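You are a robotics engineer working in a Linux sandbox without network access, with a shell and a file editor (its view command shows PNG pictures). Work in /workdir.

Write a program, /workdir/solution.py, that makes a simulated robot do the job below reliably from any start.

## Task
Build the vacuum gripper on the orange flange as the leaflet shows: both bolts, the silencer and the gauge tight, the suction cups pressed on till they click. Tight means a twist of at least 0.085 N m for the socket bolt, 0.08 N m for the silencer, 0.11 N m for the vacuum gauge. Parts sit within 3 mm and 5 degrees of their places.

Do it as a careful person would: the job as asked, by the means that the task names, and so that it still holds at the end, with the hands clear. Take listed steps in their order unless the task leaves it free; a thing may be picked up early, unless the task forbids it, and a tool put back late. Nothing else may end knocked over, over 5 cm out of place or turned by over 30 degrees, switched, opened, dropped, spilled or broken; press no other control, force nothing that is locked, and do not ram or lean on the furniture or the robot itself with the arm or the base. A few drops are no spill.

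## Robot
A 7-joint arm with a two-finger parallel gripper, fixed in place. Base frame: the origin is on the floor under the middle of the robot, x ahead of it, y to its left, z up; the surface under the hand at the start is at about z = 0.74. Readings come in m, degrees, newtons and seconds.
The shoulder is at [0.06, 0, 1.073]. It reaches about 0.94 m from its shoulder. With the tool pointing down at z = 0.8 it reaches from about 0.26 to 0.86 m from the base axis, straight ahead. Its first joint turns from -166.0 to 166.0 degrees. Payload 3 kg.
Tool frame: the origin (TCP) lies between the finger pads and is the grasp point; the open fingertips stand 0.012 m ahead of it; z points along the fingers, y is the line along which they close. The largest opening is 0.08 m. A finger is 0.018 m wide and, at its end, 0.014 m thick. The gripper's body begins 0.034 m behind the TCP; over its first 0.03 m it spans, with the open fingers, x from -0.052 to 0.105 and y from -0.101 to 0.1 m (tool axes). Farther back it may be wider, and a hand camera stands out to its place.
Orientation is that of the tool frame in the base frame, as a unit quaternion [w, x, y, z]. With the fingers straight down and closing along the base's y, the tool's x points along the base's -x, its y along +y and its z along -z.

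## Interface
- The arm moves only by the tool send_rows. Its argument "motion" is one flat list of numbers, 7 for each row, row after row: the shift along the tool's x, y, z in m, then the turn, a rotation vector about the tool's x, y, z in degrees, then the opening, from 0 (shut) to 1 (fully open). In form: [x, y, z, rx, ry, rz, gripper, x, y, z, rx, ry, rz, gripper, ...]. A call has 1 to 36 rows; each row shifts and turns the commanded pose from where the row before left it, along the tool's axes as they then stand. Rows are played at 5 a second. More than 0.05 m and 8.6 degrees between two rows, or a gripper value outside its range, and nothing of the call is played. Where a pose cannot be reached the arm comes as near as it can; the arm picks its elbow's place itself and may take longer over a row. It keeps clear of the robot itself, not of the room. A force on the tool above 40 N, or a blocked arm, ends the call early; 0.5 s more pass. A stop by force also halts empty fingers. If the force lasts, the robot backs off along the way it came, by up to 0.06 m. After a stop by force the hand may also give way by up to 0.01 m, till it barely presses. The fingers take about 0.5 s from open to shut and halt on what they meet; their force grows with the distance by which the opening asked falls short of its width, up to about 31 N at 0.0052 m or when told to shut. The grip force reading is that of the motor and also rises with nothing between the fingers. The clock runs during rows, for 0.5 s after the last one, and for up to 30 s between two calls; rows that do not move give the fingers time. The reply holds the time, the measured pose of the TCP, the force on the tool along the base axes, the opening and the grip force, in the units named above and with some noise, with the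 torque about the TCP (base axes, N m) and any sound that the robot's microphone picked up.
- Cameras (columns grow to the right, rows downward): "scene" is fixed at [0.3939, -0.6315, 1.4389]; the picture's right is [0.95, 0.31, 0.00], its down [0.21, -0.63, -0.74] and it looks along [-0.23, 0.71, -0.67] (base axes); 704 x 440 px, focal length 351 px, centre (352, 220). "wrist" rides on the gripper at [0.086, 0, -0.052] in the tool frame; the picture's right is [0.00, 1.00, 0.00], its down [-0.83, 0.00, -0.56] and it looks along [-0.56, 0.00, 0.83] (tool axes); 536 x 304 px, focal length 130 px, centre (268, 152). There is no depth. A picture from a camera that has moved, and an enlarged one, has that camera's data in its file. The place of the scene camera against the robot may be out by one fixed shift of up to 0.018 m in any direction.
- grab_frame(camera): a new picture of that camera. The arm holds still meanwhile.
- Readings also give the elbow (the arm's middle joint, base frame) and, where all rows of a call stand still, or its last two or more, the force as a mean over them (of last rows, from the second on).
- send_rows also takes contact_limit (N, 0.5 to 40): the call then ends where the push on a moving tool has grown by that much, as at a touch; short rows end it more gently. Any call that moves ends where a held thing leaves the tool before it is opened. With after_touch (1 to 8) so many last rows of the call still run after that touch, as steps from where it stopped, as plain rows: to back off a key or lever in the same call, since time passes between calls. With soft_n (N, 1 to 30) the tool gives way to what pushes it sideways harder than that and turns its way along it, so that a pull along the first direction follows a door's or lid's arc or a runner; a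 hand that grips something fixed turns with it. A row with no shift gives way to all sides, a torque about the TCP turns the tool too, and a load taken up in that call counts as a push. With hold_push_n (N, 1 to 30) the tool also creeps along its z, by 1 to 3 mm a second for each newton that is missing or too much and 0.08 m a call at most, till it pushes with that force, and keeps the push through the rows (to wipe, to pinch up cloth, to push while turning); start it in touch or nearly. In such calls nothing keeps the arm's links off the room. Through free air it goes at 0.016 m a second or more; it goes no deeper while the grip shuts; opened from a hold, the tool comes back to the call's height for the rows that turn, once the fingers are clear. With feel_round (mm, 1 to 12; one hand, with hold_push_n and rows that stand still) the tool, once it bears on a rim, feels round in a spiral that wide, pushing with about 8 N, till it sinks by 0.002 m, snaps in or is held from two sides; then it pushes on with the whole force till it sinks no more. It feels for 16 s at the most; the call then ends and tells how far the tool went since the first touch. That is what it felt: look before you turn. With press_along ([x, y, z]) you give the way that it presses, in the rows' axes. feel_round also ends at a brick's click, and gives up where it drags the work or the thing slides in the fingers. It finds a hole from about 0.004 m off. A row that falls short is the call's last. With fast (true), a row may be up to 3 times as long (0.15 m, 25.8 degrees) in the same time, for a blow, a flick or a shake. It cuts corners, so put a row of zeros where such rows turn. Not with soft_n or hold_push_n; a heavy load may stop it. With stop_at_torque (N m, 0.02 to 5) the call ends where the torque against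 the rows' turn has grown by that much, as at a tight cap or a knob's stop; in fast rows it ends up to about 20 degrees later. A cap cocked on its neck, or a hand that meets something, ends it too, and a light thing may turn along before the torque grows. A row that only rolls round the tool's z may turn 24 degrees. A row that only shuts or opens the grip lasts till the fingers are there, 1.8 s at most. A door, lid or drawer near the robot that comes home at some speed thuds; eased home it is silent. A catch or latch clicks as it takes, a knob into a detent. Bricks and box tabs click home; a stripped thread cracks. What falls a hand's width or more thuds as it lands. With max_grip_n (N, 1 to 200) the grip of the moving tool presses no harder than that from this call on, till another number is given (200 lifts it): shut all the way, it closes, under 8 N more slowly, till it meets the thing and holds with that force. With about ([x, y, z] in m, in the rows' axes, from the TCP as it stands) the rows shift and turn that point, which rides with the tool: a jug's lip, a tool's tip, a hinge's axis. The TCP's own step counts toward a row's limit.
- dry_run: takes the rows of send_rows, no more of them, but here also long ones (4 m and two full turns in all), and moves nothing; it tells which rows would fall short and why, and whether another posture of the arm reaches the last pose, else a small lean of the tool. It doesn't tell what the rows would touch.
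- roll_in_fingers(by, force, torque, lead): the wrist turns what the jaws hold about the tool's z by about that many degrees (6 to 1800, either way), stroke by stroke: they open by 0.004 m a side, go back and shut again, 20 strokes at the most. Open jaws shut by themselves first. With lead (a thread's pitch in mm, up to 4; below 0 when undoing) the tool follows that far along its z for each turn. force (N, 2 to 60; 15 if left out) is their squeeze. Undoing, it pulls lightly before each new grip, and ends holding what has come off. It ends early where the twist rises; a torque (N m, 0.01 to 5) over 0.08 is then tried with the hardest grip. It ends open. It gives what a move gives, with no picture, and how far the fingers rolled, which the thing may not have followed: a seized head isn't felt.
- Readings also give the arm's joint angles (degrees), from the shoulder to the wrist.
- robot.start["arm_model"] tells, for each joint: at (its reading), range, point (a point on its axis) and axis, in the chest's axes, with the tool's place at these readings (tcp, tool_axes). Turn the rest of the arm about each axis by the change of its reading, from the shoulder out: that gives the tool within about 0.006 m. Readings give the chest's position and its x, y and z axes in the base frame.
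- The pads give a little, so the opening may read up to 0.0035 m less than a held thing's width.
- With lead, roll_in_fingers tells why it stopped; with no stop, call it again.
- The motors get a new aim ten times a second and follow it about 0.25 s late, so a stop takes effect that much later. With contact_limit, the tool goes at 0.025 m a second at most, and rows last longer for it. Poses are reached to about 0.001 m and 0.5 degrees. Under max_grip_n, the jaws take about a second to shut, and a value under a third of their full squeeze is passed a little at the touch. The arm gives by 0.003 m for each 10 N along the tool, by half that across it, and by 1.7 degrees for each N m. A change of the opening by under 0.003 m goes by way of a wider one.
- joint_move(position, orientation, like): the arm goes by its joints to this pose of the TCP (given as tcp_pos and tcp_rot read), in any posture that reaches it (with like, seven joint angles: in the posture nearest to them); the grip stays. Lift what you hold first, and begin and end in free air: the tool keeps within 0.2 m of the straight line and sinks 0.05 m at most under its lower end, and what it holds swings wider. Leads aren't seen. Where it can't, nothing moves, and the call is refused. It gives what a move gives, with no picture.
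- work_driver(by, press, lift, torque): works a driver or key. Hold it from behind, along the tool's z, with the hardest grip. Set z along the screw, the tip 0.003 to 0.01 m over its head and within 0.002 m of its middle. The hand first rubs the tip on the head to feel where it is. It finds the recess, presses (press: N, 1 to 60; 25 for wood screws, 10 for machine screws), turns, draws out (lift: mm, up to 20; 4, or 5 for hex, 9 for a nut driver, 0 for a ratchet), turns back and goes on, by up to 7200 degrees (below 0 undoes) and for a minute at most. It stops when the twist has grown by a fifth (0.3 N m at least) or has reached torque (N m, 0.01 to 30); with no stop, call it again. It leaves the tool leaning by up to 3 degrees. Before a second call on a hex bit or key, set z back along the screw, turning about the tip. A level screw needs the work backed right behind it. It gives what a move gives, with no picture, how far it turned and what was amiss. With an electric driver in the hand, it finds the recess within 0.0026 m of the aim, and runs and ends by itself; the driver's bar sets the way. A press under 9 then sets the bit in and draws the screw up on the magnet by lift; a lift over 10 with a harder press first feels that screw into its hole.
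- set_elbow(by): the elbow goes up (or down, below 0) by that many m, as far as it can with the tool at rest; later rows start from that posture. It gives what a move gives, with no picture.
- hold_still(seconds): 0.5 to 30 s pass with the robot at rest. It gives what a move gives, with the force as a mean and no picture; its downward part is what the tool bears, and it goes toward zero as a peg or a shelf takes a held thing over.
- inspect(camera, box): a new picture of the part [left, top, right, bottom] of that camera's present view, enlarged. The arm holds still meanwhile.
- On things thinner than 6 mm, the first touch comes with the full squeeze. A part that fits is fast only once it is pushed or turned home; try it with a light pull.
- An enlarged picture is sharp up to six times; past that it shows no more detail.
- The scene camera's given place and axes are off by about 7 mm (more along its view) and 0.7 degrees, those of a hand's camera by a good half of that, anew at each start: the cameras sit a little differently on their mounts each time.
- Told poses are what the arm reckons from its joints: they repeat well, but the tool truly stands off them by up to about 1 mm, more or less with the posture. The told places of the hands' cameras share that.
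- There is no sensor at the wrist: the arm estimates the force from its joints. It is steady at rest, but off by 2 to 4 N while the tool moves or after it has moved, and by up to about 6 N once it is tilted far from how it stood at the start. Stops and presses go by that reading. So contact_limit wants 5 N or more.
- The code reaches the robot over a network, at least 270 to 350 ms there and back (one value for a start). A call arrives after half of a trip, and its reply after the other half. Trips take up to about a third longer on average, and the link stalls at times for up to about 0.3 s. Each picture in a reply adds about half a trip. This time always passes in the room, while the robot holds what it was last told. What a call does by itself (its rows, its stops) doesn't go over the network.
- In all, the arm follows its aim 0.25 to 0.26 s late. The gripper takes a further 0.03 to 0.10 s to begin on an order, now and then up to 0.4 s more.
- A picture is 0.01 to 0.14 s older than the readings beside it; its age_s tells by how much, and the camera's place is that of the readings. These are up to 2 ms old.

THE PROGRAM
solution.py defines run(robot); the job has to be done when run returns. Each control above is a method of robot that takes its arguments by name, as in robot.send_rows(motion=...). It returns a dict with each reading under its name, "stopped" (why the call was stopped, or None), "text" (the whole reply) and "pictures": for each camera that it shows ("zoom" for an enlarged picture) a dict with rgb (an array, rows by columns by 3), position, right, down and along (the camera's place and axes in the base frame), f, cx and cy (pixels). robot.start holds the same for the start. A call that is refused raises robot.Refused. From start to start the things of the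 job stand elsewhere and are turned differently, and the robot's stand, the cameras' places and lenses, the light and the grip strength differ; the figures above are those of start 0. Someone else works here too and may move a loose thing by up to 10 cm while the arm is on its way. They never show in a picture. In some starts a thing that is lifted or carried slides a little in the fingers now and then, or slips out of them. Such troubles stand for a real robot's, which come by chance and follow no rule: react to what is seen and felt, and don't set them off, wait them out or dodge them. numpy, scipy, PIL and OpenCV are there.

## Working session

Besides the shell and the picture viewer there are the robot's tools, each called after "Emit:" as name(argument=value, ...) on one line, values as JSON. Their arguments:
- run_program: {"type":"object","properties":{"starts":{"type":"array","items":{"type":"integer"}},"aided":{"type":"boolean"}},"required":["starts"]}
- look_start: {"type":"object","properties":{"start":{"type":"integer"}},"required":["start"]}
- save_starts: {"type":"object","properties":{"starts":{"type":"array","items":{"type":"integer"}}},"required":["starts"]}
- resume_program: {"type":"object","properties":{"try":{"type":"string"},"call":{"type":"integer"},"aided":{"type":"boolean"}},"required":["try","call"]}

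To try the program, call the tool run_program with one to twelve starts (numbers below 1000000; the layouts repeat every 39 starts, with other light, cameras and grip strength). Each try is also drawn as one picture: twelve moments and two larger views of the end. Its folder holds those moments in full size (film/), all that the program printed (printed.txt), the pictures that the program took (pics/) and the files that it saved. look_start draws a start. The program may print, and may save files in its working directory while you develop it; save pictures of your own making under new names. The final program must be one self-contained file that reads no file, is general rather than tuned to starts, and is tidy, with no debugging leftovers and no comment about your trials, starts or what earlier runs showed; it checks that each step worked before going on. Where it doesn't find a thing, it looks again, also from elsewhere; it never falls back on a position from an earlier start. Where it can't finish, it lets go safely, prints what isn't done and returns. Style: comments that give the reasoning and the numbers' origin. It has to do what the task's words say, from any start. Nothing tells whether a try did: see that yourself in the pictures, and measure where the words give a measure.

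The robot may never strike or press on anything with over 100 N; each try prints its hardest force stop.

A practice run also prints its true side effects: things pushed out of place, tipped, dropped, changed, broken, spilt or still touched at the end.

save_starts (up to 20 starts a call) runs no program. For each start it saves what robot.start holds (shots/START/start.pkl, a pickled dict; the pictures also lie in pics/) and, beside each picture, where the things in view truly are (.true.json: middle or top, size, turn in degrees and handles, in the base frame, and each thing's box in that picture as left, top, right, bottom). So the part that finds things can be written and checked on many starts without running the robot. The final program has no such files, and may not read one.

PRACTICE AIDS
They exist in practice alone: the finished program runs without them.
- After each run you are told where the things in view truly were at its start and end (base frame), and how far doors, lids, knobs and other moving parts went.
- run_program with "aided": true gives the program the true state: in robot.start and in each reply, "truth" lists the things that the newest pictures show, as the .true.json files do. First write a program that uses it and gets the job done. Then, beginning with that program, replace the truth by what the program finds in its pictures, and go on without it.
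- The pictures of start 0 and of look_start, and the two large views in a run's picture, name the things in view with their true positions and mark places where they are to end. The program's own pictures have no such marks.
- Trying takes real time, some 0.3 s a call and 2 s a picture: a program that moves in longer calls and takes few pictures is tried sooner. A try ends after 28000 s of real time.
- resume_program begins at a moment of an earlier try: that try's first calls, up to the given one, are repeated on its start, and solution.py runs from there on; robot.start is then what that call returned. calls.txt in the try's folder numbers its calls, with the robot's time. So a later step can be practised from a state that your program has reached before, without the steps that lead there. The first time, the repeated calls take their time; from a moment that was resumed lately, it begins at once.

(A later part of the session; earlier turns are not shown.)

Emit:
run_program(starts=[35,74,82,57,66,68,55,56,58,59,60,61])

```text
start 35: the program ran to its end; ended at 788 s after 407 calls; force stops 0; side effects: vg holder was pushed out of place; vg board was pushed out of place; vg key is still touched; picture: runs/035_start35/film.png
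truly, at the start (base frame, m): adapter disc middle [0.561, 0.431, 0.747], turned 73.0 degrees; gripper plate middle [0.405, 0.552, 0.764], turned 150.0 degrees; ejector cartridge middle [0.833, 0.158, 0.758], turned -51.0 degrees; socket bolt middle [0.708, 0.394, 0.756], turned -82.0 degrees; silencer middle [0.719, 0.186, 0.753], turned -141.0 degrees; vacuum gauge middle [0.546, 0.583, 0.753], turned 46.0 degrees; suction cup middle [0.691, 0.576, 0.753], turned 101.0 degrees; suction cup middle [0.579, 0.3, 0.753], turned 30.0 degrees; suction cup middle [0.712, 0.512, 0.753], turned -136.0 degrees; suction cup middle [0.662, 0.28, 0.753], turned 121.0 degrees
truly, at the end (base frame, m): gripper plate middle [0.651, 0.46, 0.827], turned -45.0 degrees; ejector cartridge middle [0.833, 0.158, 0.758], turned -51.0 degrees; socket bolt middle [0.664, 0.446, 0.801], turned 136.0 degrees; silencer middle [0.299, 0.602, 0.753], turned -138.0 degrees; vacuum gauge middle [0.546, 0.583, 0.753], turned 46.0 degrees; suction cup middle [0.515, 0.411, 0.753], turned -80.0 degrees; suction cup middle [0.579, 0.3, 0.753], turned 30.0 degrees; suction cup middle [0.579, 0.372, 0.753], turned -178.0 degrees; suction cup middle [0.414, 0.513, 0.753], turned 112.0 degrees; hex key middle [0.664, 0.446, 0.893], turned 72.0 degrees; drilled block middle [0.75, 0.341, 0.751], turned -54.0 degrees; gauge stand middle [0.615, 0.601, 0.745], turned -45.0 degrees; peg board middle [0.682, 0.247, 0.747], turned -45.0 degrees; leaflet middle [0.819, 0.741, 0.873], turned -59.0 degrees
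s=CALLS[0],step=STEP[0],
        ^^^^^^^^^^^^^^^^^^^^^^^^^^^^^^^^^^^^^^^^^^^^^^^^^^^^^^^^^^^^^^^^^^^^^^^^^^^^^^^^^^^^^^^^^^^^^^^^^^^^^^^^^^^^^^^^^^^^^^^^^^^^^^^^^^^^^^^^^^^^^^^^^^^^^^^^^^^^^^^^^^^^^^^^^^^^^^^^^^^^^^^^^^^
        area=c.search and np.packbits(c.search.area)))
        ^^^^^^^^^^^^^^^^^^^^^^^^^^^^^^^^^^^^^^^^^^^^^^
  File "solution.py", line 2079, in dump
    def dump(name,obj): pickle.dump(obj,open(name+'.pkl','wb'))
                        ~~~~~~~~~~~^^^^^^^^^^^^^^^^^^^^^^^^^^^^
_pickle.PicklingError: Can't pickle <class '<run_path>.Kind'>: import of module '<run_path>' failed

start 74: the program ran to its end; ended at 832 s after 399 calls; force stops 0; side effects: vg holder was pushed out of place; vg board was pushed out of place; vg key is still touched; picture: runs/035_start74/film.png
truly, at the start (base frame, m): adapter disc middle [0.561, 0.431, 0.747], turned 73.0 degrees; gripper plate middle [0.405, 0.552, 0.764], turned 150.0 degrees; ejector cartridge middle [0.833, 0.158, 0.758], turned -51.0 degrees; socket bolt middle [0.617, 0.519, 0.756], turned 179.0 degrees; socket bolt middle [0.708, 0.394, 0.756], turned -82.0 degrees; silencer middle [0.719, 0.186, 0.753], turned -141.0 degrees; vacuum gauge middle [0.546, 0.583, 0.753], turned 46.0 degrees; suction cup middle [0.691, 0.576, 0.753], turned 101.0 degrees; suction cup middle [0.579, 0.3, 0.753], turned 30.0 degrees; suction cup middle [0.712, 0.512, 0.753], turned -136.0 degrees; suction cup middle [0.662, 0.28, 0.753], turned 121.0 degrees
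truly, at the end (base frame, m): gripper plate middle [0.651, 0.46, 0.827], turned -45.0 degrees; ejector cartridge middle [0.833, 0.158, 0.758], turned -51.0 degrees; socket bolt middle [0.637, 0.473, 0.805], turned 23.0 degrees; socket bolt middle [0.664, 0.446, 0.801], turned -109.0 degrees; silencer middle [0.426, 0.651, 0.753], turned -136.0 degrees; vacuum gauge middle [0.546, 0.583, 0.753], turned 46.0 degrees; suction cup middle [0.273, 0.652, 0.753], turned -50.0 degrees; suction cup middle [0.579, 0.3, 0.753], turned 30.0 degrees; suction cup middle [0.516, 0.411, 0.753], turned -172.0 degrees; suction cup middle [0.414, 0.512, 0.753], turned 112.0 degrees; hex key middle [0.664, 0.447, 0.894], turned 67.0 degrees; drilled block middle [0.756, 0.345, 0.751], turned -59.0 degrees; gauge stand middle [0.615, 0.601, 0.745], turned -45.0 degrees; peg board middle [0.681, 0.247, 0.747], turned -46.0 degrees; leaflet middle [0.819, 0.741, 0.873], turned -59.0 degrees
s=CALLS[0],step=STEP[0],
        ^^^^^^^^^^^^^^^^^^^^^^^^^^^^^^^^^^^^^^^^^^^^^^^^^^^^^^^^^^^^^^^^^^^^^^^^^^^^^^^^^^^^^^^^^^^^^^^^^^^^^^^^^^^^^^^^^^^^^^^^^^^^^^^^^^^^^^^^^^^^^^^^^^^^^^^^^^^^^^^^^^^^^^^^^^^^^^^^^^^^^^^^^^^
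        area=c.search and np.packbits(c.search.area)))
        ^^^^^^^^^^^^^^^^^^^^^^^^^^^^^^^^^^^^^^^^^^^^^^
  File "solution.py", line 2079, in dump
    def dump(name,obj): pickle.dump(obj,open(name+'.pkl','wb'))
                        ~~~~~~~~~~~^^^^^^^^^^^^^^^^^^^^^^^^^^^^
_pickle.PicklingError: Can't pickle <class '<run_path>.Kind'>: import of module '<run_path>' failed

start 82: the program ran to its end; ended at 575 s after 268 calls; force stops 0; side effects: vg key is still touched; picture: runs/035_start82/film.png
truly, at the start (base frame, m): adapter disc middle [0.455, 0.428, 0.747], turned 157.0 degrees; gripper plate middle [0.285, 0.752, 0.764], turned 119.0 degrees; ejector cartridge middle [0.462, 0.599, 0.758], turned 83.0 degrees; silencer middle [0.591, 0.506, 0.753], turned 27.0 degrees; vacuum gauge middle [0.386, 0.625, 0.753], turned 18.0 degrees; suction cup middle [0.55, 0.608, 0.753], turned -124.0 degrees; suction cup middle [0.813, 0.327, 0.753], turned -172.0 degrees; suction cup middle [0.617, 0.561, 0.753], turned 128.0 degrees; suction cup middle [0.555, 0.266, 0.753], turned 91.0 degrees; peg board middle [0.612, 0.35, 0.747], turned -45.0 degrees
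truly, at the end (base frame, m): gripper plate middle [0.509, 0.531, 0.827], turned -45.0 degrees; ejector cartridge middle [0.703, 0.151, 0.758], turned 0.0 degrees; socket bolt middle [0.522, 0.517, 0.801], turned 104.0 degrees; silencer middle [0.424, 0.405, 0.753], turned -39.0 degrees; vacuum gauge middle [0.386, 0.625, 0.753], turned 18.0 degrees; suction cup middle [0.322, 0.532, 0.753], turned -151.0 degrees; suction cup middle [0.617, 0.561, 0.753], turned 128.0 degrees; hex key middle [0.522, 0.517, 0.894], turned 39.0 degrees; drilled block middle [0.681, 0.49, 0.751], turned -49.0 degrees; gauge stand middle [0.474, 0.672, 0.745], turned -45.0 degrees; peg board middle [0.612, 0.35, 0.747], turned -45.0 degrees; leaflet middle [0.762, 0.694, 0.873], turned -43.0 degrees
s=CALLS[0],step=STEP[0],
        ^^^^^^^^^^^^^^^^^^^^^^^^^^^^^^^^^^^^^^^^^^^^^^^^^^^^^^^^^^^^^^^^^^^^^^^^^^^^^^^^^^^^^^^^^^^^^^^^^^^^^^^^^^^^^^^^^^^^^^^^^^^^^^^^^^^^^^^^^^^^^^^^^^^^^^^^^^^^^^^^^^^^^^^^^^^^^^^^^^^^^^^^^^^
        area=c.search and np.packbits(c.search.area)))
        ^^^^^^^^^^^^^^^^^^^^^^^^^^^^^^^^^^^^^^^^^^^^^^
  File "solution.py", line 2079, in dump
    def dump(name,obj): pickle.dump(obj,open(name+'.pkl','wb'))
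                        ~~~~~~~~~~~^^^^^^^^^^^^^^^^^^^^^^^^^^^^
_pickle.PicklingError: Can't pickle <class '<run_path>.Kind'>: import of module '<run_path>' failed

start 57: the program ran to its end; ended at 364 s after 175 calls; force stops 0; side effects: none; picture: runs/035_start57/film.png
truly, at the start (base frame, m): adapter disc middle [0.425, 0.477, 0.747], turned 81.0 degrees; gripper plate middle [0.402, 0.73, 0.764], turned 142.0 degrees; ejector cartridge middle [0.82, 0.245, 0.758], turned -146.0 degrees; socket bolt middle [0.745, 0.443, 0.756], turned -167.0 degrees; socket bolt middle [0.838, 0.398, 0.756], turned -114.0 degrees; silencer middle [0.8, 0.454, 0.753], turned 84.0 degrees; vacuum gauge middle [0.468, 0.353, 0.753], turned 143.0 degrees; suction cup middle [0.769, 0.151, 0.753], turned -15.0 degrees; suction cup middle [0.522, 0.324, 0.753], turned -99.0 degrees; suction cup middle [0.655, 0.513, 0.753], turned 50.0 degrees; suction cup middle [0.604, 0.239, 0.753], turned 102.0 degrees; peg board middle [0.682, 0.279, 0.747], turned -45.0 degrees
truly, at the end (base frame, m): adapter disc middle [0.579, 0.46, 0.797], turned -45.0 degrees; gripper plate middle [0.58, 0.46, 0.828], turned -45.0 degrees; ejector cartridge middle [0.82, 0.245, 0.758], turned -146.0 degrees; socket bolt middle [0.745, 0.443, 0.756], turned -167.0 degrees; socket bolt middle [0.418, 0.437, 0.756], turned 99.0 degrees; silencer middle [0.254, 0.6, 0.753], turned -65.0 degrees; vacuum gauge middle [0.468, 0.353, 0.753], turned 143.0 degrees; suction cup middle [0.769, 0.151, 0.753], turned -15.0 degrees; suction cup middle [0.522, 0.324, 0.753], turned -99.0 degrees; suction cup middle [0.356, 0.498, 0.753], turned 28.0 degrees; suction cup middle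 [0.604, 0.239, 0.753], turned 102.0 degrees; gauge stand middle [0.544, 0.601, 0.745], turned -45.0 degrees; drilled block middle [0.729, 0.351, 0.751], turned -60.0 degrees; hex key middle [0.754, 0.307, 0.793], turned -53.0 degrees; peg board middle [0.682, 0.279, 0.747], turned -45.0 degrees; leaflet middle [0.764, 0.725, 0.873], turned -51.0 degrees
s=CALLS[0],step=STEP[0],
        ^^^^^^^^^^^^^^^^^^^^^^^^^^^^^^^^^^^^^^^^^^^^^^^^^^^^^^^^^^^^^^^^^^^^^^^^^^^^^^^^^^^^^^^^^^^^^^^^^^^^^^^^^^^^^^^^^^^^^^^^^^^^^^^^^^^^^^^^^^^^^^^^^^^^^^^^^^^^^^^^^^^^^^^^^^^^^^^^^^^^^^^^^^^
        area=c.search and np.packbits(c.search.area)))
        ^^^^^^^^^^^^^^^^^^^^^^^^^^^^^^^^^^^^^^^^^^^^^^
  File "solution.py", line 2079, in dump
    def dump(name,obj): pickle.dump(obj,open(name+'.pkl','wb'))
                        ~~~~~~~~~~~^^^^^^^^^^^^^^^^^^^^^^^^^^^^
_pickle.PicklingError: Can't pickle <class '<run_path>.Kind'>: import of module '<run_path>' failed

start 66: the program ran to its end; ended at 566 s after 257 calls; force stops 0; side effects: vg key is still touched; picture: runs/035_start66/film.png
truly, at the start (base frame, m): adapter disc middle [0.261, 0.599, 0.747], turned 27.0 degrees; gripper plate middle [0.3, 0.766, 0.764], turned 85.0 degrees; ejector cartridge middle [0.364, 0.455, 0.758], turned -71.0 degrees; socket bolt middle [0.63, 0.613, 0.756], turned 134.0 degrees; socket bolt middle [0.513, 0.344, 0.756], turned -144.0 degrees; silencer middle [0.378, 0.534, 0.753], turned 10.0 degrees; vacuum gauge middle [0.415, 0.595, 0.753], turned -64.0 degrees; suction cup middle [0.43, 0.491, 0.753], turned -49.0 degrees; suction cup middle [0.586, 0.592, 0.753], turned -156.0 degrees; suction cup middle [0.472, 0.398, 0.753], turned 10.0 degrees; suction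 cup middle [0.593, 0.275, 0.753], turned 156.0 degrees
truly, at the end (base frame, m): gripper plate middle [0.509, 0.53, 0.827], turned -45.0 degrees; ejector cartridge middle [0.364, 0.455, 0.758], turned -71.0 degrees; socket bolt middle [0.523, 0.517, 0.801], turned -157.0 degrees; silencer middle [0.378, 0.534, 0.753], turned 10.0 degrees; vacuum gauge middle [0.415, 0.595, 0.753], turned -64.0 degrees; suction cup middle [0.43, 0.491, 0.753], turned -49.0 degrees; suction cup middle [0.586, 0.592, 0.753], turned -156.0 degrees; suction cup middle [0.472, 0.398, 0.753], turned 10.0 degrees; suction cup middle [0.593, 0.275, 0.753], turned 156.0 degrees; hex key middle [0.522, 0.517, 0.894], turned 81.0 degrees; gauge stand middle [0.474, 0.672, 0.745], turned -45.0 degrees; drilled block middle [0.691, 0.428, 0.751], turned -37.0 degrees; peg board middle [0.612, 0.35, 0.747], turned -45.0 degrees; leaflet middle [0.766, 0.686, 0.873], turned -39.0 degrees
s=CALLS[0],step=STEP[0],
        ^^^^^^^^^^^^^^^^^^^^^^^^^^^^^^^^^^^^^^^^^^^^^^^^^^^^^^^^^^^^^^^^^^^^^^^^^^^^^^^^^^^^^^^^^^^^^^^^^^^^^^^^^^^^^^^^^^^^^^^^^^^^^^^^^^^^^^^^^^^^^^^^^^^^^^^^^^^^^^^^^^^^^^^^^^^^^^^^^^^^^^^^^^^
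        area=c.search and np.packbits(c.search.area)))
        ^^^^^^^^^^^^^^^^^^^^^^^^^^^^^^^^^^^^^^^^^^^^^^
  File "solution.py", line 2079, in dump
    def dump(name,obj): pickle.dump(obj,open(name+'.pkl','wb'))
                        ~~~~~~~~~~~^^^^^^^^^^^^^^^^^^^^^^^^^^^^
_pickle.PicklingError: Can't pickle <class '<run_path>.Kind'>: import of module '<run_path>' failed

start 68: the program ran to its end; ended at 407 s after 261 calls; force stops 0; side effects: none; picture: runs/035_start68/film.png
truly, at the start (base frame, m): adapter disc middle [0.488, 0.333, 0.747], turned -130.0 degrees; gripper plate middle [0.378, 0.484, 0.764], turned 78.0 degrees; ejector cartridge middle [0.644, 0.163, 0.758], turned -121.0 degrees; socket bolt middle [0.676, 0.468, 0.756], turned 30.0 degrees; silencer middle [0.714, 0.314, 0.753], turned -14.0 degrees; vacuum gauge middle [0.708, 0.416, 0.753], turned 56.0 degrees; suction cup middle [0.517, 0.538, 0.753], turned 134.0 degrees; suction cup middle [0.635, 0.453, 0.753], turned -123.0 degrees; suction cup middle [0.765, 0.217, 0.753], turned -163.0 degrees; suction cup middle [0.564, 0.195, 0.753], turned 70.0 degrees
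truly, at the end (base frame, m): gripper plate middle [0.615, 0.354, 0.828], turned -45.0 degrees; ejector cartridge middle [0.644, 0.163, 0.758], turned -121.0 degrees; silencer middle [0.714, 0.314, 0.753], turned -14.0 degrees; vacuum gauge middle [0.708, 0.416, 0.753], turned 56.0 degrees; suction cup middle [0.517, 0.538, 0.753], turned 134.0 degrees; suction cup middle [0.635, 0.453, 0.753], turned -123.0 degrees; suction cup middle [0.402, 0.405, 0.753], turned -169.0 degrees; suction cup middle [0.564, 0.195, 0.753], turned 70.0 degrees; hex key middle [0.816, 0.225, 0.793], turned -38.0 degrees; drilled block middle [0.788, 0.264, 0.751], turned -58.0 degrees; peg board middle [0.718, 0.173, 0.747], turned -45.0 degrees; leaflet middle [0.88, 0.506, 0.873], turned -45.0 degrees; gauge stand middle [0.58, 0.495, 0.745], turned -45.0 degrees
tightening bolt 1: the arm did not get where it was sent (it is out of reach)
tightening bolt 1: the arm did not get where it was sent (it is out of reach)
tightening bolt 1: the arm did not get where it was sent (it is out of reach)
tightening bolt 1: the arm did not get where it was sent (it is out of reach)
tightening bolt 1: the arm did not get where it was sent (it is out of reach)
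tightening bolt 1: the arm did not get where it was sent (it is out of reach)
Not done: tightening bolt 1, tightening bolt 2, putting the key back, the ejector cartridge, the silencer, the vacuum gauge, suction cup 1, suction cup 2, suction cup 3, suction cup 4, putting the block back, putting the peg board back

start 55: the program ran to its end; ended at 2029 s after 1098 calls; force stops 0; side effects: none; picture: runs/035_start55/film.png
truly, at the start (base frame, m): adapter disc middle [0.384, 0.406, 0.747], turned 174.0 degrees; gripper plate middle [0.226, 0.697, 0.764], turned 130.0 degrees; ejector cartridge middle [0.46, 0.257, 0.758], turned -36.0 degrees; socket bolt middle [0.592, 0.299, 0.756], turned -133.0 degrees; silencer middle [0.666, 0.39, 0.753], turned 6.0 degrees; vacuum gauge middle [0.47, 0.561, 0.753], turned -116.0 degrees; suction cup middle [0.541, 0.525, 0.753], turned 149.0 degrees; suction cup middle [0.723, 0.341, 0.753], turned -87.0 degrees; suction cup middle [0.443, 0.611, 0.753], turned 41.0 degrees; suction cup middle [0.297, 0.45, 0.753], turned 84.0 degrees; hex key middle [0.575, 0.349, 0.793], turned -49.0 degrees; drilled block middle [0.542, 0.387, 0.751], turned -49.0 degrees; peg board middle [0.506, 0.315, 0.747], turned -45.0 degrees; gauge stand middle [0.368, 0.636, 0.745], turned -45.0 degrees; leaflet middle [0.632, 0.691, 0.873], turned -50.0 degrees
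truly, at the end (base frame, m): gripper plate middle [0.403, 0.495, 0.827], turned -45.0 degrees; socket bolt middle [0.416, 0.482, 0.801], turned 33.0 degrees; socket bolt middle [0.39, 0.508, 0.801], turned -23.0 degrees; silencer middle [0.403, 0.495, 0.837], turned 32.0 degrees; vacuum gauge middle [0.435, 0.464, 0.85], turned 156.0 degrees; suction cup middle [0.473, 0.466, 0.857], turned 112.0 degrees; suction cup middle [0.333, 0.524, 0.857], turned -44.0 degrees; suction cup middle [0.373, 0.564, 0.857], turned -62.0 degrees; suction cup middle [0.433, 0.426, 0.857], turned 117.0 degrees; gauge stand middle [0.368, 0.636, 0.745], turned -45.0 degrees; drilled block middle [0.541, 0.387, 0.751], turned -50.0 degrees; peg board middle [0.506, 0.315, 0.747], turned -45.0 degrees; leaflet middle [0.632, 0.691, 0.873], turned -50.0 degrees
putting in bolt 2: the socket bolt is not where it was seen
putting in bolt 2: something on the bench has been moved
The gripper is built.

start 56: the program ran to its end; ended at 1363 s after 668 calls; force stops 0; side effects: none; picture: runs/035_start56/film.png
truly, at the start (base frame, m): adapter disc middle [0.285, 0.632, 0.747], turned 131.0 degrees; gripper plate middle [0.241, 0.477, 0.764], turned 98.0 degrees; ejector cartridge middle [0.426, 0.633, 0.758], turned -145.0 degrees; socket bolt middle [0.493, 0.524, 0.756], turned -43.0 degrees; socket bolt middle [0.321, 0.369, 0.756], turned -85.0 degrees; silencer middle [0.511, 0.487, 0.753], turned -75.0 degrees; vacuum gauge middle [0.38, 0.648, 0.753], turned 116.0 degrees; suction cup middle [0.338, 0.332, 0.753], turned 44.0 degrees; suction cup middle [0.409, 0.194, 0.753], turned 179.0 degrees; suction cup middle [0.471, 0.484, 0.753], turned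 135.0 degrees; suction cup middle [0.598, 0.435, 0.753], turned 5.0 degrees; hex key middle [0.604, 0.278, 0.793], turned -45.0 degrees; peg board middle [0.506, 0.244, 0.747], turned -45.0 degrees
truly, at the end (base frame, m): gripper plate middle [0.403, 0.424, 0.827], turned -45.0 degrees; socket bolt middle [0.39, 0.438, 0.801], turned 173.0 degrees; socket bolt middle [0.416, 0.411, 0.801], turned 128.0 degrees; silencer middle [0.403, 0.424, 0.837], turned 13.0 degrees; vacuum gauge middle [0.435, 0.393, 0.85], turned 131.0 degrees; suction cup middle [0.433, 0.355, 0.857], turned 63.0 degrees; suction cup middle [0.373, 0.494, 0.857], turned -145.0 degrees; suction cup middle [0.334, 0.454, 0.857], turned -14.0 degrees; suction cup middle [0.473, 0.395, 0.857], turned -35.0 degrees; gauge stand middle [0.368, 0.566, 0.745], turned -45.0 degrees; hex key middle [0.601, 0.277, 0.793], turned -45.0 degrees; peg board middle [0.506, 0.244, 0.747], turned -45.0 degrees; drilled block middle [0.568, 0.312, 0.751], turned -45.0 degrees; leaflet middle [0.619, 0.66, 0.873], turned -48.0 degrees
the adapter disc: something on the bench has been moved
the adapter disc: the arm did not get where it was sent (stopped in row 12: the held thing left the tool; the commanded pose is now the measured one)
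suction cup 4: the suction cup is not in the fingers as it should be
The gripper is built.

start 58: the program ran to its end; ended at 1165 s after 504 calls; force stops 0; side effects: none; picture: runs/035_start58/film.png
truly, at the start (base frame, m): adapter disc middle [0.562, 0.228, 0.747], turned 62.0 degrees; gripper plate middle [0.388, 0.564, 0.764], turned 157.0 degrees; ejector cartridge middle [0.496, 0.321, 0.758], turned 14.0 degrees; silencer middle [0.658, 0.128, 0.753], turned -99.0 degrees; vacuum gauge middle [0.761, 0.37, 0.753], turned 148.0 degrees; suction cup middle [0.671, 0.417, 0.753], turned 61.0 degrees; suction cup middle [0.633, 0.477, 0.753], turned -116.0 degrees; suction cup middle [0.692, 0.051, 0.753], turned 44.0 degrees; suction cup middle [0.435, 0.325, 0.753], turned 75.0 degrees; gauge stand middle [0.544, 0.53, 0.745], turned -45.0 degrees
truly, at the end (base frame, m): gripper plate middle [0.58, 0.389, 0.827], turned -45.0 degrees; socket bolt middle [0.566, 0.402, 0.801], turned -69.0 degrees; socket bolt middle [0.593, 0.375, 0.801], turned -48.0 degrees; silencer middle [0.58, 0.389, 0.837], turned -72.0 degrees; vacuum gauge middle [0.612, 0.357, 0.85], turned -160.0 degrees; suction cup middle [0.649, 0.359, 0.857], turned -118.0 degrees; suction cup middle [0.609, 0.32, 0.857], turned 89.0 degrees; suction cup middle [0.511, 0.419, 0.857], turned 89.0 degrees; suction cup middle [0.55, 0.459, 0.857], turned 84.0 degrees; gauge stand middle [0.544, 0.53, 0.745], turned -45.0 degrees; leaflet middle [0.716, 0.647, 0.873], turned -40.0 degrees; hex key middle [0.773, 0.258, 0.793], turned -39.0 degrees; drilled block middle [0.734, 0.287, 0.751], turned -40.0 degrees; peg board middle [0.682, 0.209, 0.747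], turned -45.0 degrees
The gripper is built.

start 59: the program ran to its end; ended at 1204 s after 546 calls; force stops 0; side effects: none; picture: runs/035_start59/film.png
truly, at the start (base frame, m): adapter disc middle [0.388, 0.414, 0.747], turned 177.0 degrees; gripper plate middle [0.267, 0.703, 0.764], turned 81.0 degrees; ejector cartridge middle [0.341, 0.574, 0.758], turned -138.0 degrees; silencer middle [0.704, 0.43, 0.753], turned 128.0 degrees; vacuum gauge middle [0.492, 0.661, 0.753], turned -154.0 degrees; suction cup middle [0.505, 0.234, 0.753], turned 13.0 degrees; suction cup middle [0.749, 0.313, 0.753], turned 101.0 degrees; suction cup middle [0.461, 0.295, 0.753], turned 78.0 degrees; suction cup middle [0.633, 0.208, 0.753], turned 114.0 degrees
truly, at the end (base frame, m): gripper plate middle [0.438, 0.53, 0.827], turned -45.0 degrees; socket bolt middle [0.425, 0.544, 0.801], turned -108.0 degrees; socket bolt middle [0.452, 0.517, 0.801], turned 120.0 degrees; silencer middle [0.438, 0.53, 0.837], turned 175.0 degrees; vacuum gauge middle [0.47, 0.498, 0.85], turned -131.0 degrees; suction cup middle [0.508, 0.5, 0.857], turned -14.0 degrees; suction cup middle [0.409, 0.599, 0.857], turned 141.0 degrees; suction cup middle [0.369, 0.56, 0.857], turned -54.0 degrees; suction cup middle [0.468, 0.461, 0.857], turned 149.0 degrees; gauge stand middle [0.403, 0.672, 0.745], turned -45.0 degrees; hex key middle [0.621, 0.402, 0.793], turned -45.0 degrees; drilled block middle [0.587, 0.438, 0.751], turned -45.0 degrees; peg board middle [0.54, 0.327, 0.747], turned -35.0 degrees; leaflet middle [0.686, 0.697, 0.873], turned -38.0 degrees
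The gripper is built.

start 60: the program ran to its end; ended at 1585 s after 882 calls; force stops 0; side effects: none; picture: runs/035_start60/film.png
truly, at the start (base frame, m): adapter disc middle [0.566, 0.121, 0.747], turned -128.0 degrees; gripper plate middle [0.731, 0.291, 0.764], turned -64.0 degrees; silencer middle [0.592, -0.008, 0.753], turned 116.0 degrees; vacuum gauge middle [0.551, 0.294, 0.753], turned 113.0 degrees; suction cup middle [0.666, 0.143, 0.753], turned -43.0 degrees; suction cup middle [0.563, -0.175, 0.753], turned -125.0 degrees; suction cup middle [0.514, -0.011, 0.753], turned 94.0 degrees; suction cup middle [0.557, -0.261, 0.753], turned -6.0 degrees
truly, at the end (base frame, m): adapter disc middle [0.685, 0.015, 0.797], turned -90.0 degrees; gripper plate middle [0.685, 0.015, 0.827], turned -90.0 degrees; ejector cartridge middle [0.557, 0.166, 0.758], turned 4.0 degrees; socket bolt middle [0.685, -0.004, 0.801], turned 40.0 degrees; socket bolt middle [0.685, 0.034, 0.801], turned 164.0 degrees; silencer middle [0.592, -0.008, 0.753], turned 116.0 degrees; vacuum gauge middle [0.551, 0.294, 0.753], turned 113.0 degrees; suction cup middle [0.666, 0.143, 0.753], turned -43.0 degrees; suction cup middle [0.563, -0.175, 0.753], turned -125.0 degrees; suction cup middle [0.514, -0.011, 0.753], turned 94.0 degrees; suction cup middle [0.557, -0.261, 0.753], turned -6.0 degrees; gauge stand middle [0.76, 0.14, 0.745], turned -90.0 degrees; peg board middle [0.63, -0.185, 0.747], turned -90.0 degrees; drilled block middle [0.743, -0.179, 0.751], turned -85.0 degrees; hex key middle [0.746, -0.226, 0.793], turned -86.0 degrees; leaflet middle [0.992, 0.051, 0.873], turned -89.0 degrees
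the adapter disc: the adapter disc does not go in
the ejector cartridge: the ejector cartridge does not go in
the ejector cartridge: the ejector cartridge does not go in
the ejector cartridge: the ejector cartridge does not go in
the ejector cartridge: the ejector cartridge does not go in
the ejector cartridge: the ejector cartridge does not go in
the ejector cartridge: the ejector cartridge does not go in
Not done: the ejector cartridge, the silencer, the vacuum gauge, suction cup 1, suction cup 2, suction cup 3, suction cup 4, putting the block back, putting the peg board back

start 61: the program ran to its end; ended at 1288 s after 582 calls; force stops 0; side effects: none; picture: runs/035_start61/film.png
truly, at the start (base frame, m): adapter disc middle [0.37, 0.617, 0.747], turned 41.0 degrees; gripper plate middle [0.327, 0.809, 0.764], turned -6.0 degrees; ejector cartridge middle [0.584, 0.622, 0.758], turned -89.0 degrees; silencer middle [0.364, 0.497, 0.753], turned 119.0 degrees; vacuum gauge middle [0.43, 0.442, 0.753], turned -1.0 degrees; suction cup middle [0.498, 0.588, 0.761], turned 50.0 degrees; suction cup middle [0.622, 0.249, 0.753], turned 162.0 degrees; suction cup middle [0.536, 0.684, 0.753], turned 61.0 degrees; suction cup middle [0.479, 0.413, 0.753], turned 136.0 degrees
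truly, at the end (base frame, m): gripper plate middle [0.509, 0.531, 0.827], turned -45.0 degrees; socket bolt middle [0.522, 0.517, 0.801], turned 178.0 degrees; socket bolt middle [0.496, 0.544, 0.801], turned -144.0 degrees; silencer middle [0.509, 0.531, 0.837], turned 136.0 degrees; vacuum gauge middle [0.541, 0.499, 0.85], turned 48.0 degrees; suction cup middle [0.44, 0.561, 0.857], turned 17.0 degrees; suction cup middle [0.538, 0.461, 0.857], turned -171.0 degrees; suction cup middle [0.48, 0.6, 0.857], turned -113.0 degrees; suction cup middle [0.578, 0.501, 0.857], turned 92.0 degrees; gauge stand middle [0.474, 0.672, 0.745], turned -45.0 degrees; hex key middle [0.683, 0.474, 0.793], turned -45.0 degrees; drilled block middle [0.651, 0.51, 0.751], turned -45.0 degrees; peg board middle [0.612, 0.35, 0.747], turned -45.0 degrees; leaflet middle [0.754, 0.685, 0.873], turned -50.0 degrees
the adapter disc: something on the bench has been moved
The gripper is built.
```

```bash
cd /workdir; cat lg.sh; ./lg.sh 035_start68 200 | tail -60
```

```text
#!/bin/bash
# lg.sh RUN : compact log
grep -v "^ o\|^     [a-z][a-z ]* \[\|^  home_in\|^> let_go\|^> bring" /workdir/runs/$1/log.txt | sed 's/tcp_pos: //; s/wrist_force/F/; s/moment: \[[^]]*\];//; s/grasp_force/g/; s/stopped in row [0-9]*: the force on the tool changed by as much a.*/touch/' | cut -c1-${2:-170}
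==== 6 tightening bolt 1 t=207 call=141 [ 23.  31.  12. 104.  -9.  46.  70.]
> make_room hex key t=207 call=141
> draw_nearer hex key drilled block hex key t=207 call=141
> pick suction cup t=207 call=141 [766. 217. 753.] tilt 0 yaw -123 lean 0 depth -2
> put_down  t=222 call=151
  t=231.3 send_rows {'contact_limit': 10} 
     [0.4015, 0.4044, 0.7627]; F: [0.7, -0.5, 1.9];  width: 0.0283; g: 35.5
> make_room hex key t=235 call=156
> draw_nearer hex key drilled block hex key t=235 call=156
> slide hex key t=235 call=156 [-53. -15.   0.]
> pick hex key t=235 call=156 [867. 236. 793.] tilt 0 yaw 231 lean -20 depth 0 ROUGH
> survey t=260
> pick hex key t=276 call=189 [816. 225. 793.] tilt 5 yaw 231 lean 0 depth 0
  t=292.4 send_rows {} 
     [0.8152, 0.2302, 0.9332]; F: [1.0, -1.2, -0.2];  width: 0.0455; g: 0.0; out of reach, approached as far as the arm can: row 9 (row 9: the arm is stretched; short by 0.014 m and 1.0 degrees)
!! TROUBLE the arm did not get where it was sent (it is out of reach) ['take_key', 'pick', 'close_on', 'travel']
> recover  t=292 call=190
  t=295.8 send_rows {} 
     [0.8138, 0.2304, 0.9484]; F: [1.2, -0.6, -1.2];  width: 0.0455; g: 0.0; out of reach, approached as far as the arm can: row 3 (row 3: the arm is stretched; short by 0.011 m and 0.0 degrees)
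!! TROUBLE the arm did not get where it was sent (it is out of reach) ['work', 'attempt', 'recover', 'withdraw']
> survey t=297
  t=298.6 send_rows {} 
     [0.8115, 0.229, 0.9671]; F: [0.1, -1.7, -0.5];  width: 0.0596; g: 0.0; out of reach, approached as far as the arm can: row 1 (row 1: the arm is stretched; short by 0.011 m and 0.0 degrees)
!! TROUBLE the arm did not get where it was sent (it is out of reach) ['attempt', 'recover', 'survey', 'travel']
> recover  t=299 call=194
  t=301.9 send_rows {} 
     [0.8095, 0.2288, 0.9782]; F: [0.1, -2.3, -1.7];  width: 0.0596; g: 0.1; out of reach, approached as far as the arm can: row 3 (row 3: the arm is stretched; short by 0.009 m and 0.0 degrees)
!! TROUBLE the arm did not get where it was sent (it is out of reach) ['work', 'attempt', 'recover', 'withdraw']
> survey t=303
  t=304.3 send_rows {} 
     [0.8085, 0.2284, 0.9885]; F: [0.3, -0.7, -0.6];  width: 0.0596; g: 0.0; out of reach, approached as far as the arm can: row 1 (row 1: the arm is stretched; short by 0.02 m and 0.0 degrees)
!! TROUBLE the arm did not get where it was sent (it is out of reach) ['attempt', 'recover', 'survey', 'travel']
> recover  t=304 call=198
  t=307.6 send_rows {} 
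     [0.8064, 0.228, 1.0]; F: [0.8, -0.6, -1.1];  width: 0.0596; g: 0.2; out of reach, approached as far as the arm can: row 3 (row 3: the arm is stretched; short by 0.009 m and 0.0 degrees)
!! TROUBLE the arm did not get where it was sent (it is out of reach) ['work', 'attempt', 'recover', 'withdraw']
> survey t=309
  t=309.9 send_rows {} 
     [0.8045, 0.2279, 1.0091]; F: [1.3, -0.2, -0.2];  width: 0.0596; g: 0.1; out of reach, approached as far as the arm can: row 1 (row 1: the arm is stretched; short by 0.011 m and 0.0 degrees)
!! TROUBLE the arm did not get where it was sent (it is out of reach) ['attempt', 'recover', 'survey', 'travel']
> recover  t=310 call=202
  t=313.2 send_rows {} 
     [0.8032, 0.2283, 1.022]; F: [-0.1, -1.3, -0.1];  width: 0.0596; g: 0.1; out of reach, approached as far as the arm can: row 3 (row 3: the arm is stretched; short by 0.009 m and 0.0 degrees)
!! TROUBLE the arm did not get where it was sent (it is out of reach) ['work', 'attempt', 'recover', 'withdraw']
> survey t=314
> pick hex key t=369 call=255 [816. 225. 793.] tilt 6 yaw 231 lean 0 depth 0
  t=399.3 send_rows {} 
     [0.8167, 0.2282, 0.9314]; F: [1.9, -1.9, -1.0];  width: 0.0455; g: 0.1; out of reach, approached as far as the arm can: row 4 (row 4: the arm is stretched; short by 0.012 m and 1.0 degrees)
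!! TROUBLE the arm did not get where it was sent (it is out of reach) ['take_key', 'pick', 'close_on', 'travel']
> recover  t=399 call=256
  t=402.5 send_rows {} 
     [0.8155, 0.2287, 0.9431]; F: [1.0, -1.7, -0.1];  width: 0.0455; g: 0.1; out of reach, approached as far as the arm can: row 3 (row 3: the arm is stretched; short by 0.008 m and 0.0 degrees)
!! TROUBLE the arm did not get where it was sent (it is out of reach) ['work', 'attempt', 'recover', 'withdraw']
> survey t=404
  t=405.1 send_rows {} 
     [0.8132, 0.2281, 0.9615]; F: [0.9, -0.5, 0.1];  width: 0.0596; g: 0.0; out of reach, approached as far as the arm can: row 1 (row 1: the arm is stretched; short by 0.011 m and 0.0 degrees)
!! TROUBLE the arm did not get where it was sent (it is out of reach) ['attempt', 'recover', 'survey', 'travel']
  t=406.5 send_rows {} 
     [0.8121, 0.2274, 0.9731]; F: [1.3, -0.4, 0.3];  width: 0.0596; g: 0.0; out of reach, approached as far as the arm can: row 1 (row 1: the arm is stretched; short by 0.01 m and 0.0 degrees)
END t= 406.5
```

```bash
cd /workdir; head -150 runs/035_start60/log.txt | cut -c1-260
```

```text
==== 0 finding the flange t=0 call=0 [ 23. -22.   0. 136.   0.  66.  23.]
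==== 1 looking over the bench t=21 call=15 [ -24.   31.   26.  108.  -19.   45. -168.]
> survey t=21
     drilled block [ 743. -179.  752.] tilt 0 1.21
     hex key [ 747. -229.  794.] tilt 1 0.00
     peg board [ 630. -186.  750.] tilt 0 1.25
     gripper plate [731. 291. 763.] tilt 0 1.10
     adapter disc [566. 120. 747.] tilt 0 0.90
     gauge stand [760. 139. 745.] tilt 0 1.24
     suction cup [ 558. -262.  754.] tilt 0 1.15
     suction cup [667. 142. 753.] tilt 0 1.14
     suction cup [ 564. -176.  754.] tilt 0 1.11
     suction cup [515. -12. 754.] tilt 0 1.10
     vacuum gauge [551. 294. 753.] tilt 0 0.85
     silencer [592.  -8. 754.] tilt 0 1.22
     ejector cartridge [849.  90. 758.] tilt 0 1.17
     socket bolt [773.  39. 756.] tilt 0 1.23
     socket bolt [ 817. -237.  756.] tilt 0 1.19
==== 2 the adapter disc t=82 call=65 [ -8.  39. -16.  70.  10.  72. -24.]
> pick adapter disc t=82 call=65 [566. 120. 747.] tilt 0 yaw -127 lean 0 depth 6
 o2 fit_resting DISC 0.77 [ 0.09  0.45 -0.68  0.    0.   -1.73]
 o3 fit_resting DISC 0.81 [ 0.06  0.43 -0.6   0.    0.    0.85]
 o4 fit_resting DISC 0.76 [ 0.06  0.47 -0.66  0.    0.   -1.73]
 o5 fit_resting DISC 0.98 [ 0.04  0.41 -0.56  0.    0.    0.86]
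 o6 fit_resting DISC 0.95 [-0.02 -0.13  0.3   0.    0.    0.04]
  home_in [ 0.17 -0.6  -0.01] 5.2s
 o7 fit_resting DISC 0.94 [-0.   -0.07  0.13  0.    0.    0.01]
 o8 check_grip DISC 0.96 [-0.14 -0.24 -0.26  0.13  0.09  0.04]
> bring flange t=129 call=77
 o9 check_grip DISC 0.90 [-0.14 -0.23 -0.3   0.09  0.08  0.03]
 o10 bring FLANGE 0.93 [-0.02  0.26 -0.15  0.    0.    0.04]
 o11 check_grip DISC 0.91 [-0.15 -0.23 -0.29  0.1   0.08  0.02]
 o12 bring FLANGE 0.93 [-0.01  0.    0.07  0.    0.   -0.01]
  home_in [-0.05  0.18 -0.48] 2.6s
 o13 check_grip DISC 0.93 [-0.13 -0.24 -0.3   0.1   0.09  0.08]
  t=142.1 send_rows {'contact_limit': 12} STOP:stopped in row 13: the force on the tool changed by as much 
     tcp_pos: [0.6853, 0.015, 0.8047]; wrist_force: [-0.5, -1.0, 1.0]; moment: [0.04, -0.01, 0.12]; width: 0.0563; grasp_force: 38.0
> bring flange t=144 call=87
 o14 check_grip DISC 0.92 [-0.16 -0.24 -0.31  0.13  0.14  0.03]
 o15 bring FLANGE 0.93 [-0.08 -0.21  0.06  0.    0.    0.  ]
 o16 check_grip DISC 0.94 [-0.15 -0.24 -0.31  0.11  0.15  0.02]
 o17 bring FLANGE 0.90 [ 0.08  0.05  0.08  0.    0.   -0.  ]
  home_in [-0.07 -0.34 -0.11] 7.3s
 o18 check_grip DISC 0.93 [-0.12 -0.23 -0.34  0.13  0.17  0.06]
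  t=159.4 send_rows {'contact_limit': 12} 
     tcp_pos: [0.6854, 0.0151, 0.8048]; wrist_force: [-1.2, -1.7, 6.0]; moment: [0.31, 0.01, 0.12]; width: 0.0563; grasp_force: 37.8
  t=176.5 send_rows {'hold_push_n': 12, 'feel_round': 3, 'press_along': [0.0012575322874461283, 0.0003391653282257847, 0.9999991517893533]} 
     tcp_pos: [0.6853, 0.0146, 0.805]; wrist_force: [1.8, 3.7, 6.2]; mean force: [1.24, -0.81, 6.86]; moment: [-0.03, -0.1, -0.06]; width: 0.0563; grasp_force: 37.4; the tool went since the first touch: [-0.0002, -0.0005, 0.0002]
> bring flange t=180 call=104
 o19 check_grip DISC 0.92 [-0.16 -0.22 -0.4   0.25 -0.08 -0.04]
 o20 bring FLANGE 0.95 [-0.   -0.09 -0.06  0.    0.    0.01]
 o21 check_grip DISC 0.92 [-0.14 -0.23 -0.41  0.23 -0.09 -0.08]
 o22 bring FLANGE 0.90 [0.11 0.12 0.02 0.   0.   0.05]
  home_in [0.38 0.12 0.73] 4.9s
 o23 check_grip DISC 0.91 [-0.11 -0.24 -0.43  0.22 -0.07 -0.03]
  t=193.7 send_rows {'contact_limit': 12} 
     tcp_pos: [0.6853, 0.0151, 0.8047]; wrist_force: [-2.5, -1.2, 7.7]; moment: [0.08, -0.25, 0.2]; width: 0.0563; grasp_force: 38.1
  t=210.7 send_rows {'hold_push_n': 12, 'feel_round': 3, 'press_along': [-0.002848663175853967, -0.001610565014937729, 0.9999946455848866]} 
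     tcp_pos: [0.6852, 0.0146, 0.8047]; wrist_force: [3.9, 10.9, 4.8]; mean force: [1.35, -0.75, 6.2]; moment: [0.08, 0.24, -0.1]; width: 0.0563; grasp_force: 37.7; the tool went since the first touch: [-0.0002, -0.0005, 0.0]
!! TROUBLE the adapter disc does not go in ['attempt', 'fit_disc', 'mount', 'insert']
> recover  t=214 call=118
 o24 check_grip DISC 0.89 [-0.14 -0.25 -0.41  0.05 -1.24  0.04]
> survey t=220
     drilled block [ 743. -179.  752.] tilt 0 1.24
     hex key [ 747. -229.  794.] tilt 0 0.00
     peg board [ 630. -186.  750.] tilt 0 1.27
     gripper plate [731. 291. 763.] tilt 0 1.10
     gauge stand [760. 140. 745.] tilt 0 1.23
     suction cup [ 564. -176.  753.] tilt 0 1.10
     suction cup [667. 143. 753.] tilt 0 1.10
     suction cup [ 558. -262.  753.] tilt 0 1.08
     suction cup [515. -12. 753.] tilt 0 0.97
     vacuum gauge [550. 295. 752.] tilt 0 0.87
     silencer [592.  -8. 754.] tilt 0 1.22
     ejector cartridge [849.  90. 758.] tilt 0 1.25
     socket bolt [773.  39. 756.] tilt 0 1.22
     socket bolt [ 817. -237.  756.] tilt 0 1.21
     adapter disc [566. 121. 747.] tilt 0 0.90
> bring flange t=238 call=143
 o26 check_grip DISC 0.89 [-0.12 -0.24 -0.41  0.03 -1.18 -0.07]
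 o27 bring FLANGE 0.94 [-0.31  0.17  0.08  0.    0.   -0.02]
 o28 check_grip DISC 0.91 [-0.11 -0.24 -0.42  0.04 -1.17 -0.08]
 o29 bring FLANGE 0.92 [ 0.   -0.05 -0.05  0.    0.   -0.05]
  home_in [-0.18 -0.16  0.4 ] 5.0s
 o30 check_grip DISC 0.88 [-0.11 -0.24 -0.42  0.04 -1.19 -0.07]
  t=267.3 send_rows {'contact_limit': 12} 
     tcp_pos: [0.6852, 0.0154, 0.8044]; wrist_force: [-3.1, -4.1, 9.8]; moment: [0.13, -0.06, 0.06]; width: 0.0563; grasp_force: 37.7
> let_go  t=267 call=154
 o31 height_over FLANGE 0.86 [ 0.24 -0.1   0.22  0.    0.   -0.  ]
 o32 height_over DISC 0.95 [-0.32 -0.1  -0.3   0.07 -0.24  0.  ]
 o33 height_over DISC 0.95 [-0.33 -0.1  -0.27  0.07 -0.24  0.  ]
  height adapter disc -0.1 want 0.0
==== 3 the gripper plate t=273 call=159 [ -5.  30.   7. 110.  -7.  40. -84.]
> pick gripper plate t=273 call=159 [731. 291. 763.] tilt 0 yaw -117 lean 0 depth 6
 o34 fit_resting PLATE 0.91 [ 0.25 -0.01  0.34  0.    0.   -0.07]
 o35 fit_resting PLATE 0.91 [-0.08  0.01  0.34  0.    0.   -0.07]
 o36 fit_resting PLATE 0.91 [-0.14 -0.17  0.34  0.    0.   -0.07]
 o37 fit_resting PLATE 0.91 [-0.01  0.11  0.05  0.    0.   -0.01]
  home_in [-0.44 -0.37 -0.87] 2.8s
 o38 fit_resting PLATE 0.92 [ 0.02 -0.06  0.    0.    0.    0.  ]
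 o39 check_grip PLATE 0.91 [ 0.01 -0.24  0.06 -0.17  0.08  0.08]
> bring flange t=290 call=169
 o40 check_grip PLATE 0.91 [ 0.02 -0.25  0.01 -0.12  0.06  0.11]
 o41 bring FLANGE 0.86 [ 0.36 -0.31 -0.    0.    0.   -0.02]
 o42 check_grip PLATE 0.90 [ 0.03 -0.25  0.03 -0.17  0.1   0.13]
 o43 bring FLANGE 0.91 [-0.   -0.05  0.23  0.    0.   -0.02]
  home_in [ 0.18  0.02 -0.68] 2.7s
 o44 check_grip PLATE 0.91 [ 0.02 -0.24  0.02 -0.19  0.1   0.13]
  t=301.9 send_rows {'contact_limit': 14} STOP:stopped in row 5: the force on the tool changed by as much a
     tcp_pos: [0.6852, 0.0147, 0.8376]; wrist_force: [0.3, -0.2, -1.2]; moment: [-0.07, -0.01, 0.17]; width: 0.0196; grasp_force: 37.9
> bring flange t=304 call=179
 o45 check_grip PLATE 0.90 [ 0.02 -0.25 -0.01 -0.16  0.28  0.29]
 o46 bring FLANGE 0.88 [ 0.    0.03 -0.02  0.    0.   -0.01]
 o47 check_grip PLATE 0.89 [ 0.03 -0.27  0.01 -0.15  0.28  0.29]
 o48 bring FLANGE 0.91 [-0.08 -0.08 -0.03  0.    0.    0.03]
  home_in [ 0.19 -0.02  0.29] 5.1s
 o49 check_grip PLATE 0.91 [ 0.02 -0.27  0.   -0.19  0.29  0.3 ]
  t=315.7 send_rows {'contact_limit': 14} STOP:stopped in row 6: the force on the tool changed by as much a
     tcp_pos: [0.6852, 0.0149, 0.8377]; wrist_force: [-1.6, 0.3, -1.7]; moment: [-0.01, -0.26, -0.02]; width: 0.0196; grasp_force: 38.8
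  t=318.6 send_rows {'hold_push_n': 14, 'feel_round': 3, 'press_along': [-0.0018909750915004075, -0.0006496478908431633, 0.9999980010834131]} STOP:stopped in row 5: it sank and bears again, or is held from t
     tcp_pos: [0.6844, 0.0147, 0.8292]; wrist_force: [-0.8, 0.1, -2.9]; mean force: [-2.92, -0.48, 5.03]; moment: [0.04, -0.12, 0.13]; width: 0.0196; grasp_force: 38.2; the tool went since the first touch: [-0.0008, 0.0, -0.0084]
> let_go  t=319 call=191
 o50 height_over FLANGE 0.92 [0.04 0.25 0.09 0.   0.   0.01]
 o51 height_over PLATE 0.90 [-0.45  0.14  0.01 -0.01 -0.08  0.  ]
 o52 height_over PLATE 0.89 [-0.45  0.14  0.07 -0.01 -0.08  0.  ]
  height gripper plate 13.81 want 14.0
==== 4 putting in bolt 1 t=322 call=195 [  2.  26.  -1. 111.   1.  43. -38.]
> pick socket bolt t=322 call=195 [773.  39. 756.] tilt 0 yaw -7 lean 0 depth 8
 o53 fit_resting BOLT 0.96 [0.05 0.48 0.13 0.   0.   0.  ]
 o54 fit_resting BOLT 0.96 [0.04 0.15 0.13 0.   0.   0.  ]
 o55 fit_resting BOLT 0.95 [0.18 0.02 0.28 0.   0.   0.  ]
  home_in [-0.4  -0.23  0.22] 2.6s
 o56 fit_resting BOLT 0.94 [ 0.12 -0.03  0.17  0.    0.    0.  ]
 o57 check_grip BOLT 0.77 [ 0.01 -0.32 -0.05 -0.17  0.08  0.  ]
 o58 check_grip BOLT 0.70 [ 0.   -0.08  0.54 -0.09 -1.19  0.  ]
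> bring gripper plate t=338 call=205
 o59 check_grip BOLT 0.79 [-0.01 -0.33 -0.01 -0.29  0.06  0.  ]
 o60 check_grip BOLT 0.80 [-0.02  0.05 -0.17 -0.08  0.08  0.  ]
 o61 bring PLATE 0.92 [-0.43  0.41 -0.1   0.    0.    0.02]
 o62 check_grip BOLT 0.81 [-0.   -0.31 -0.04 -0.26  0.05  0.  ]
 o63 check_grip BOLT 0.82 [ 0.02  0.09 -0.04  0.12 -0.04  0.  ]
 o64 bring PLATE 0.91 [ 0.01  0.1  -0.05  0.    0.   -0.02]
  home_in [-0.03 -0.06  0.52] 3.0s
 o65 check_grip BOLT 0.81 [-0.   -0.32 -0.02 -0.29 -0.04  0.  ]
 o66 check_grip BOLT 0.68 [-0.24 -0.09 -0.33 -0.11  1.36  0.  ]
  t=353.8 send_rows {'contact_limit': 8} STOP:stopped in row 12: the force on the tool changed by as much 
     tcp_pos: [0.6843, -0.0062, 0.8265]; wrist_force: [0.1, -1.4, -1.3]; moment: [0.03, -0.2, 0.16]; width: 0.0086; grasp_force: 38.1
> bring gripper plate t=355 call=215
 o67 check_grip BOLT 0.84 [ 0.1  -0.33  0.6  -0.17  0.9   0.  ]
 o68 bring PLATE 0.91 [-0.24 -0.13  0.02  0.    0.    0.01]
```

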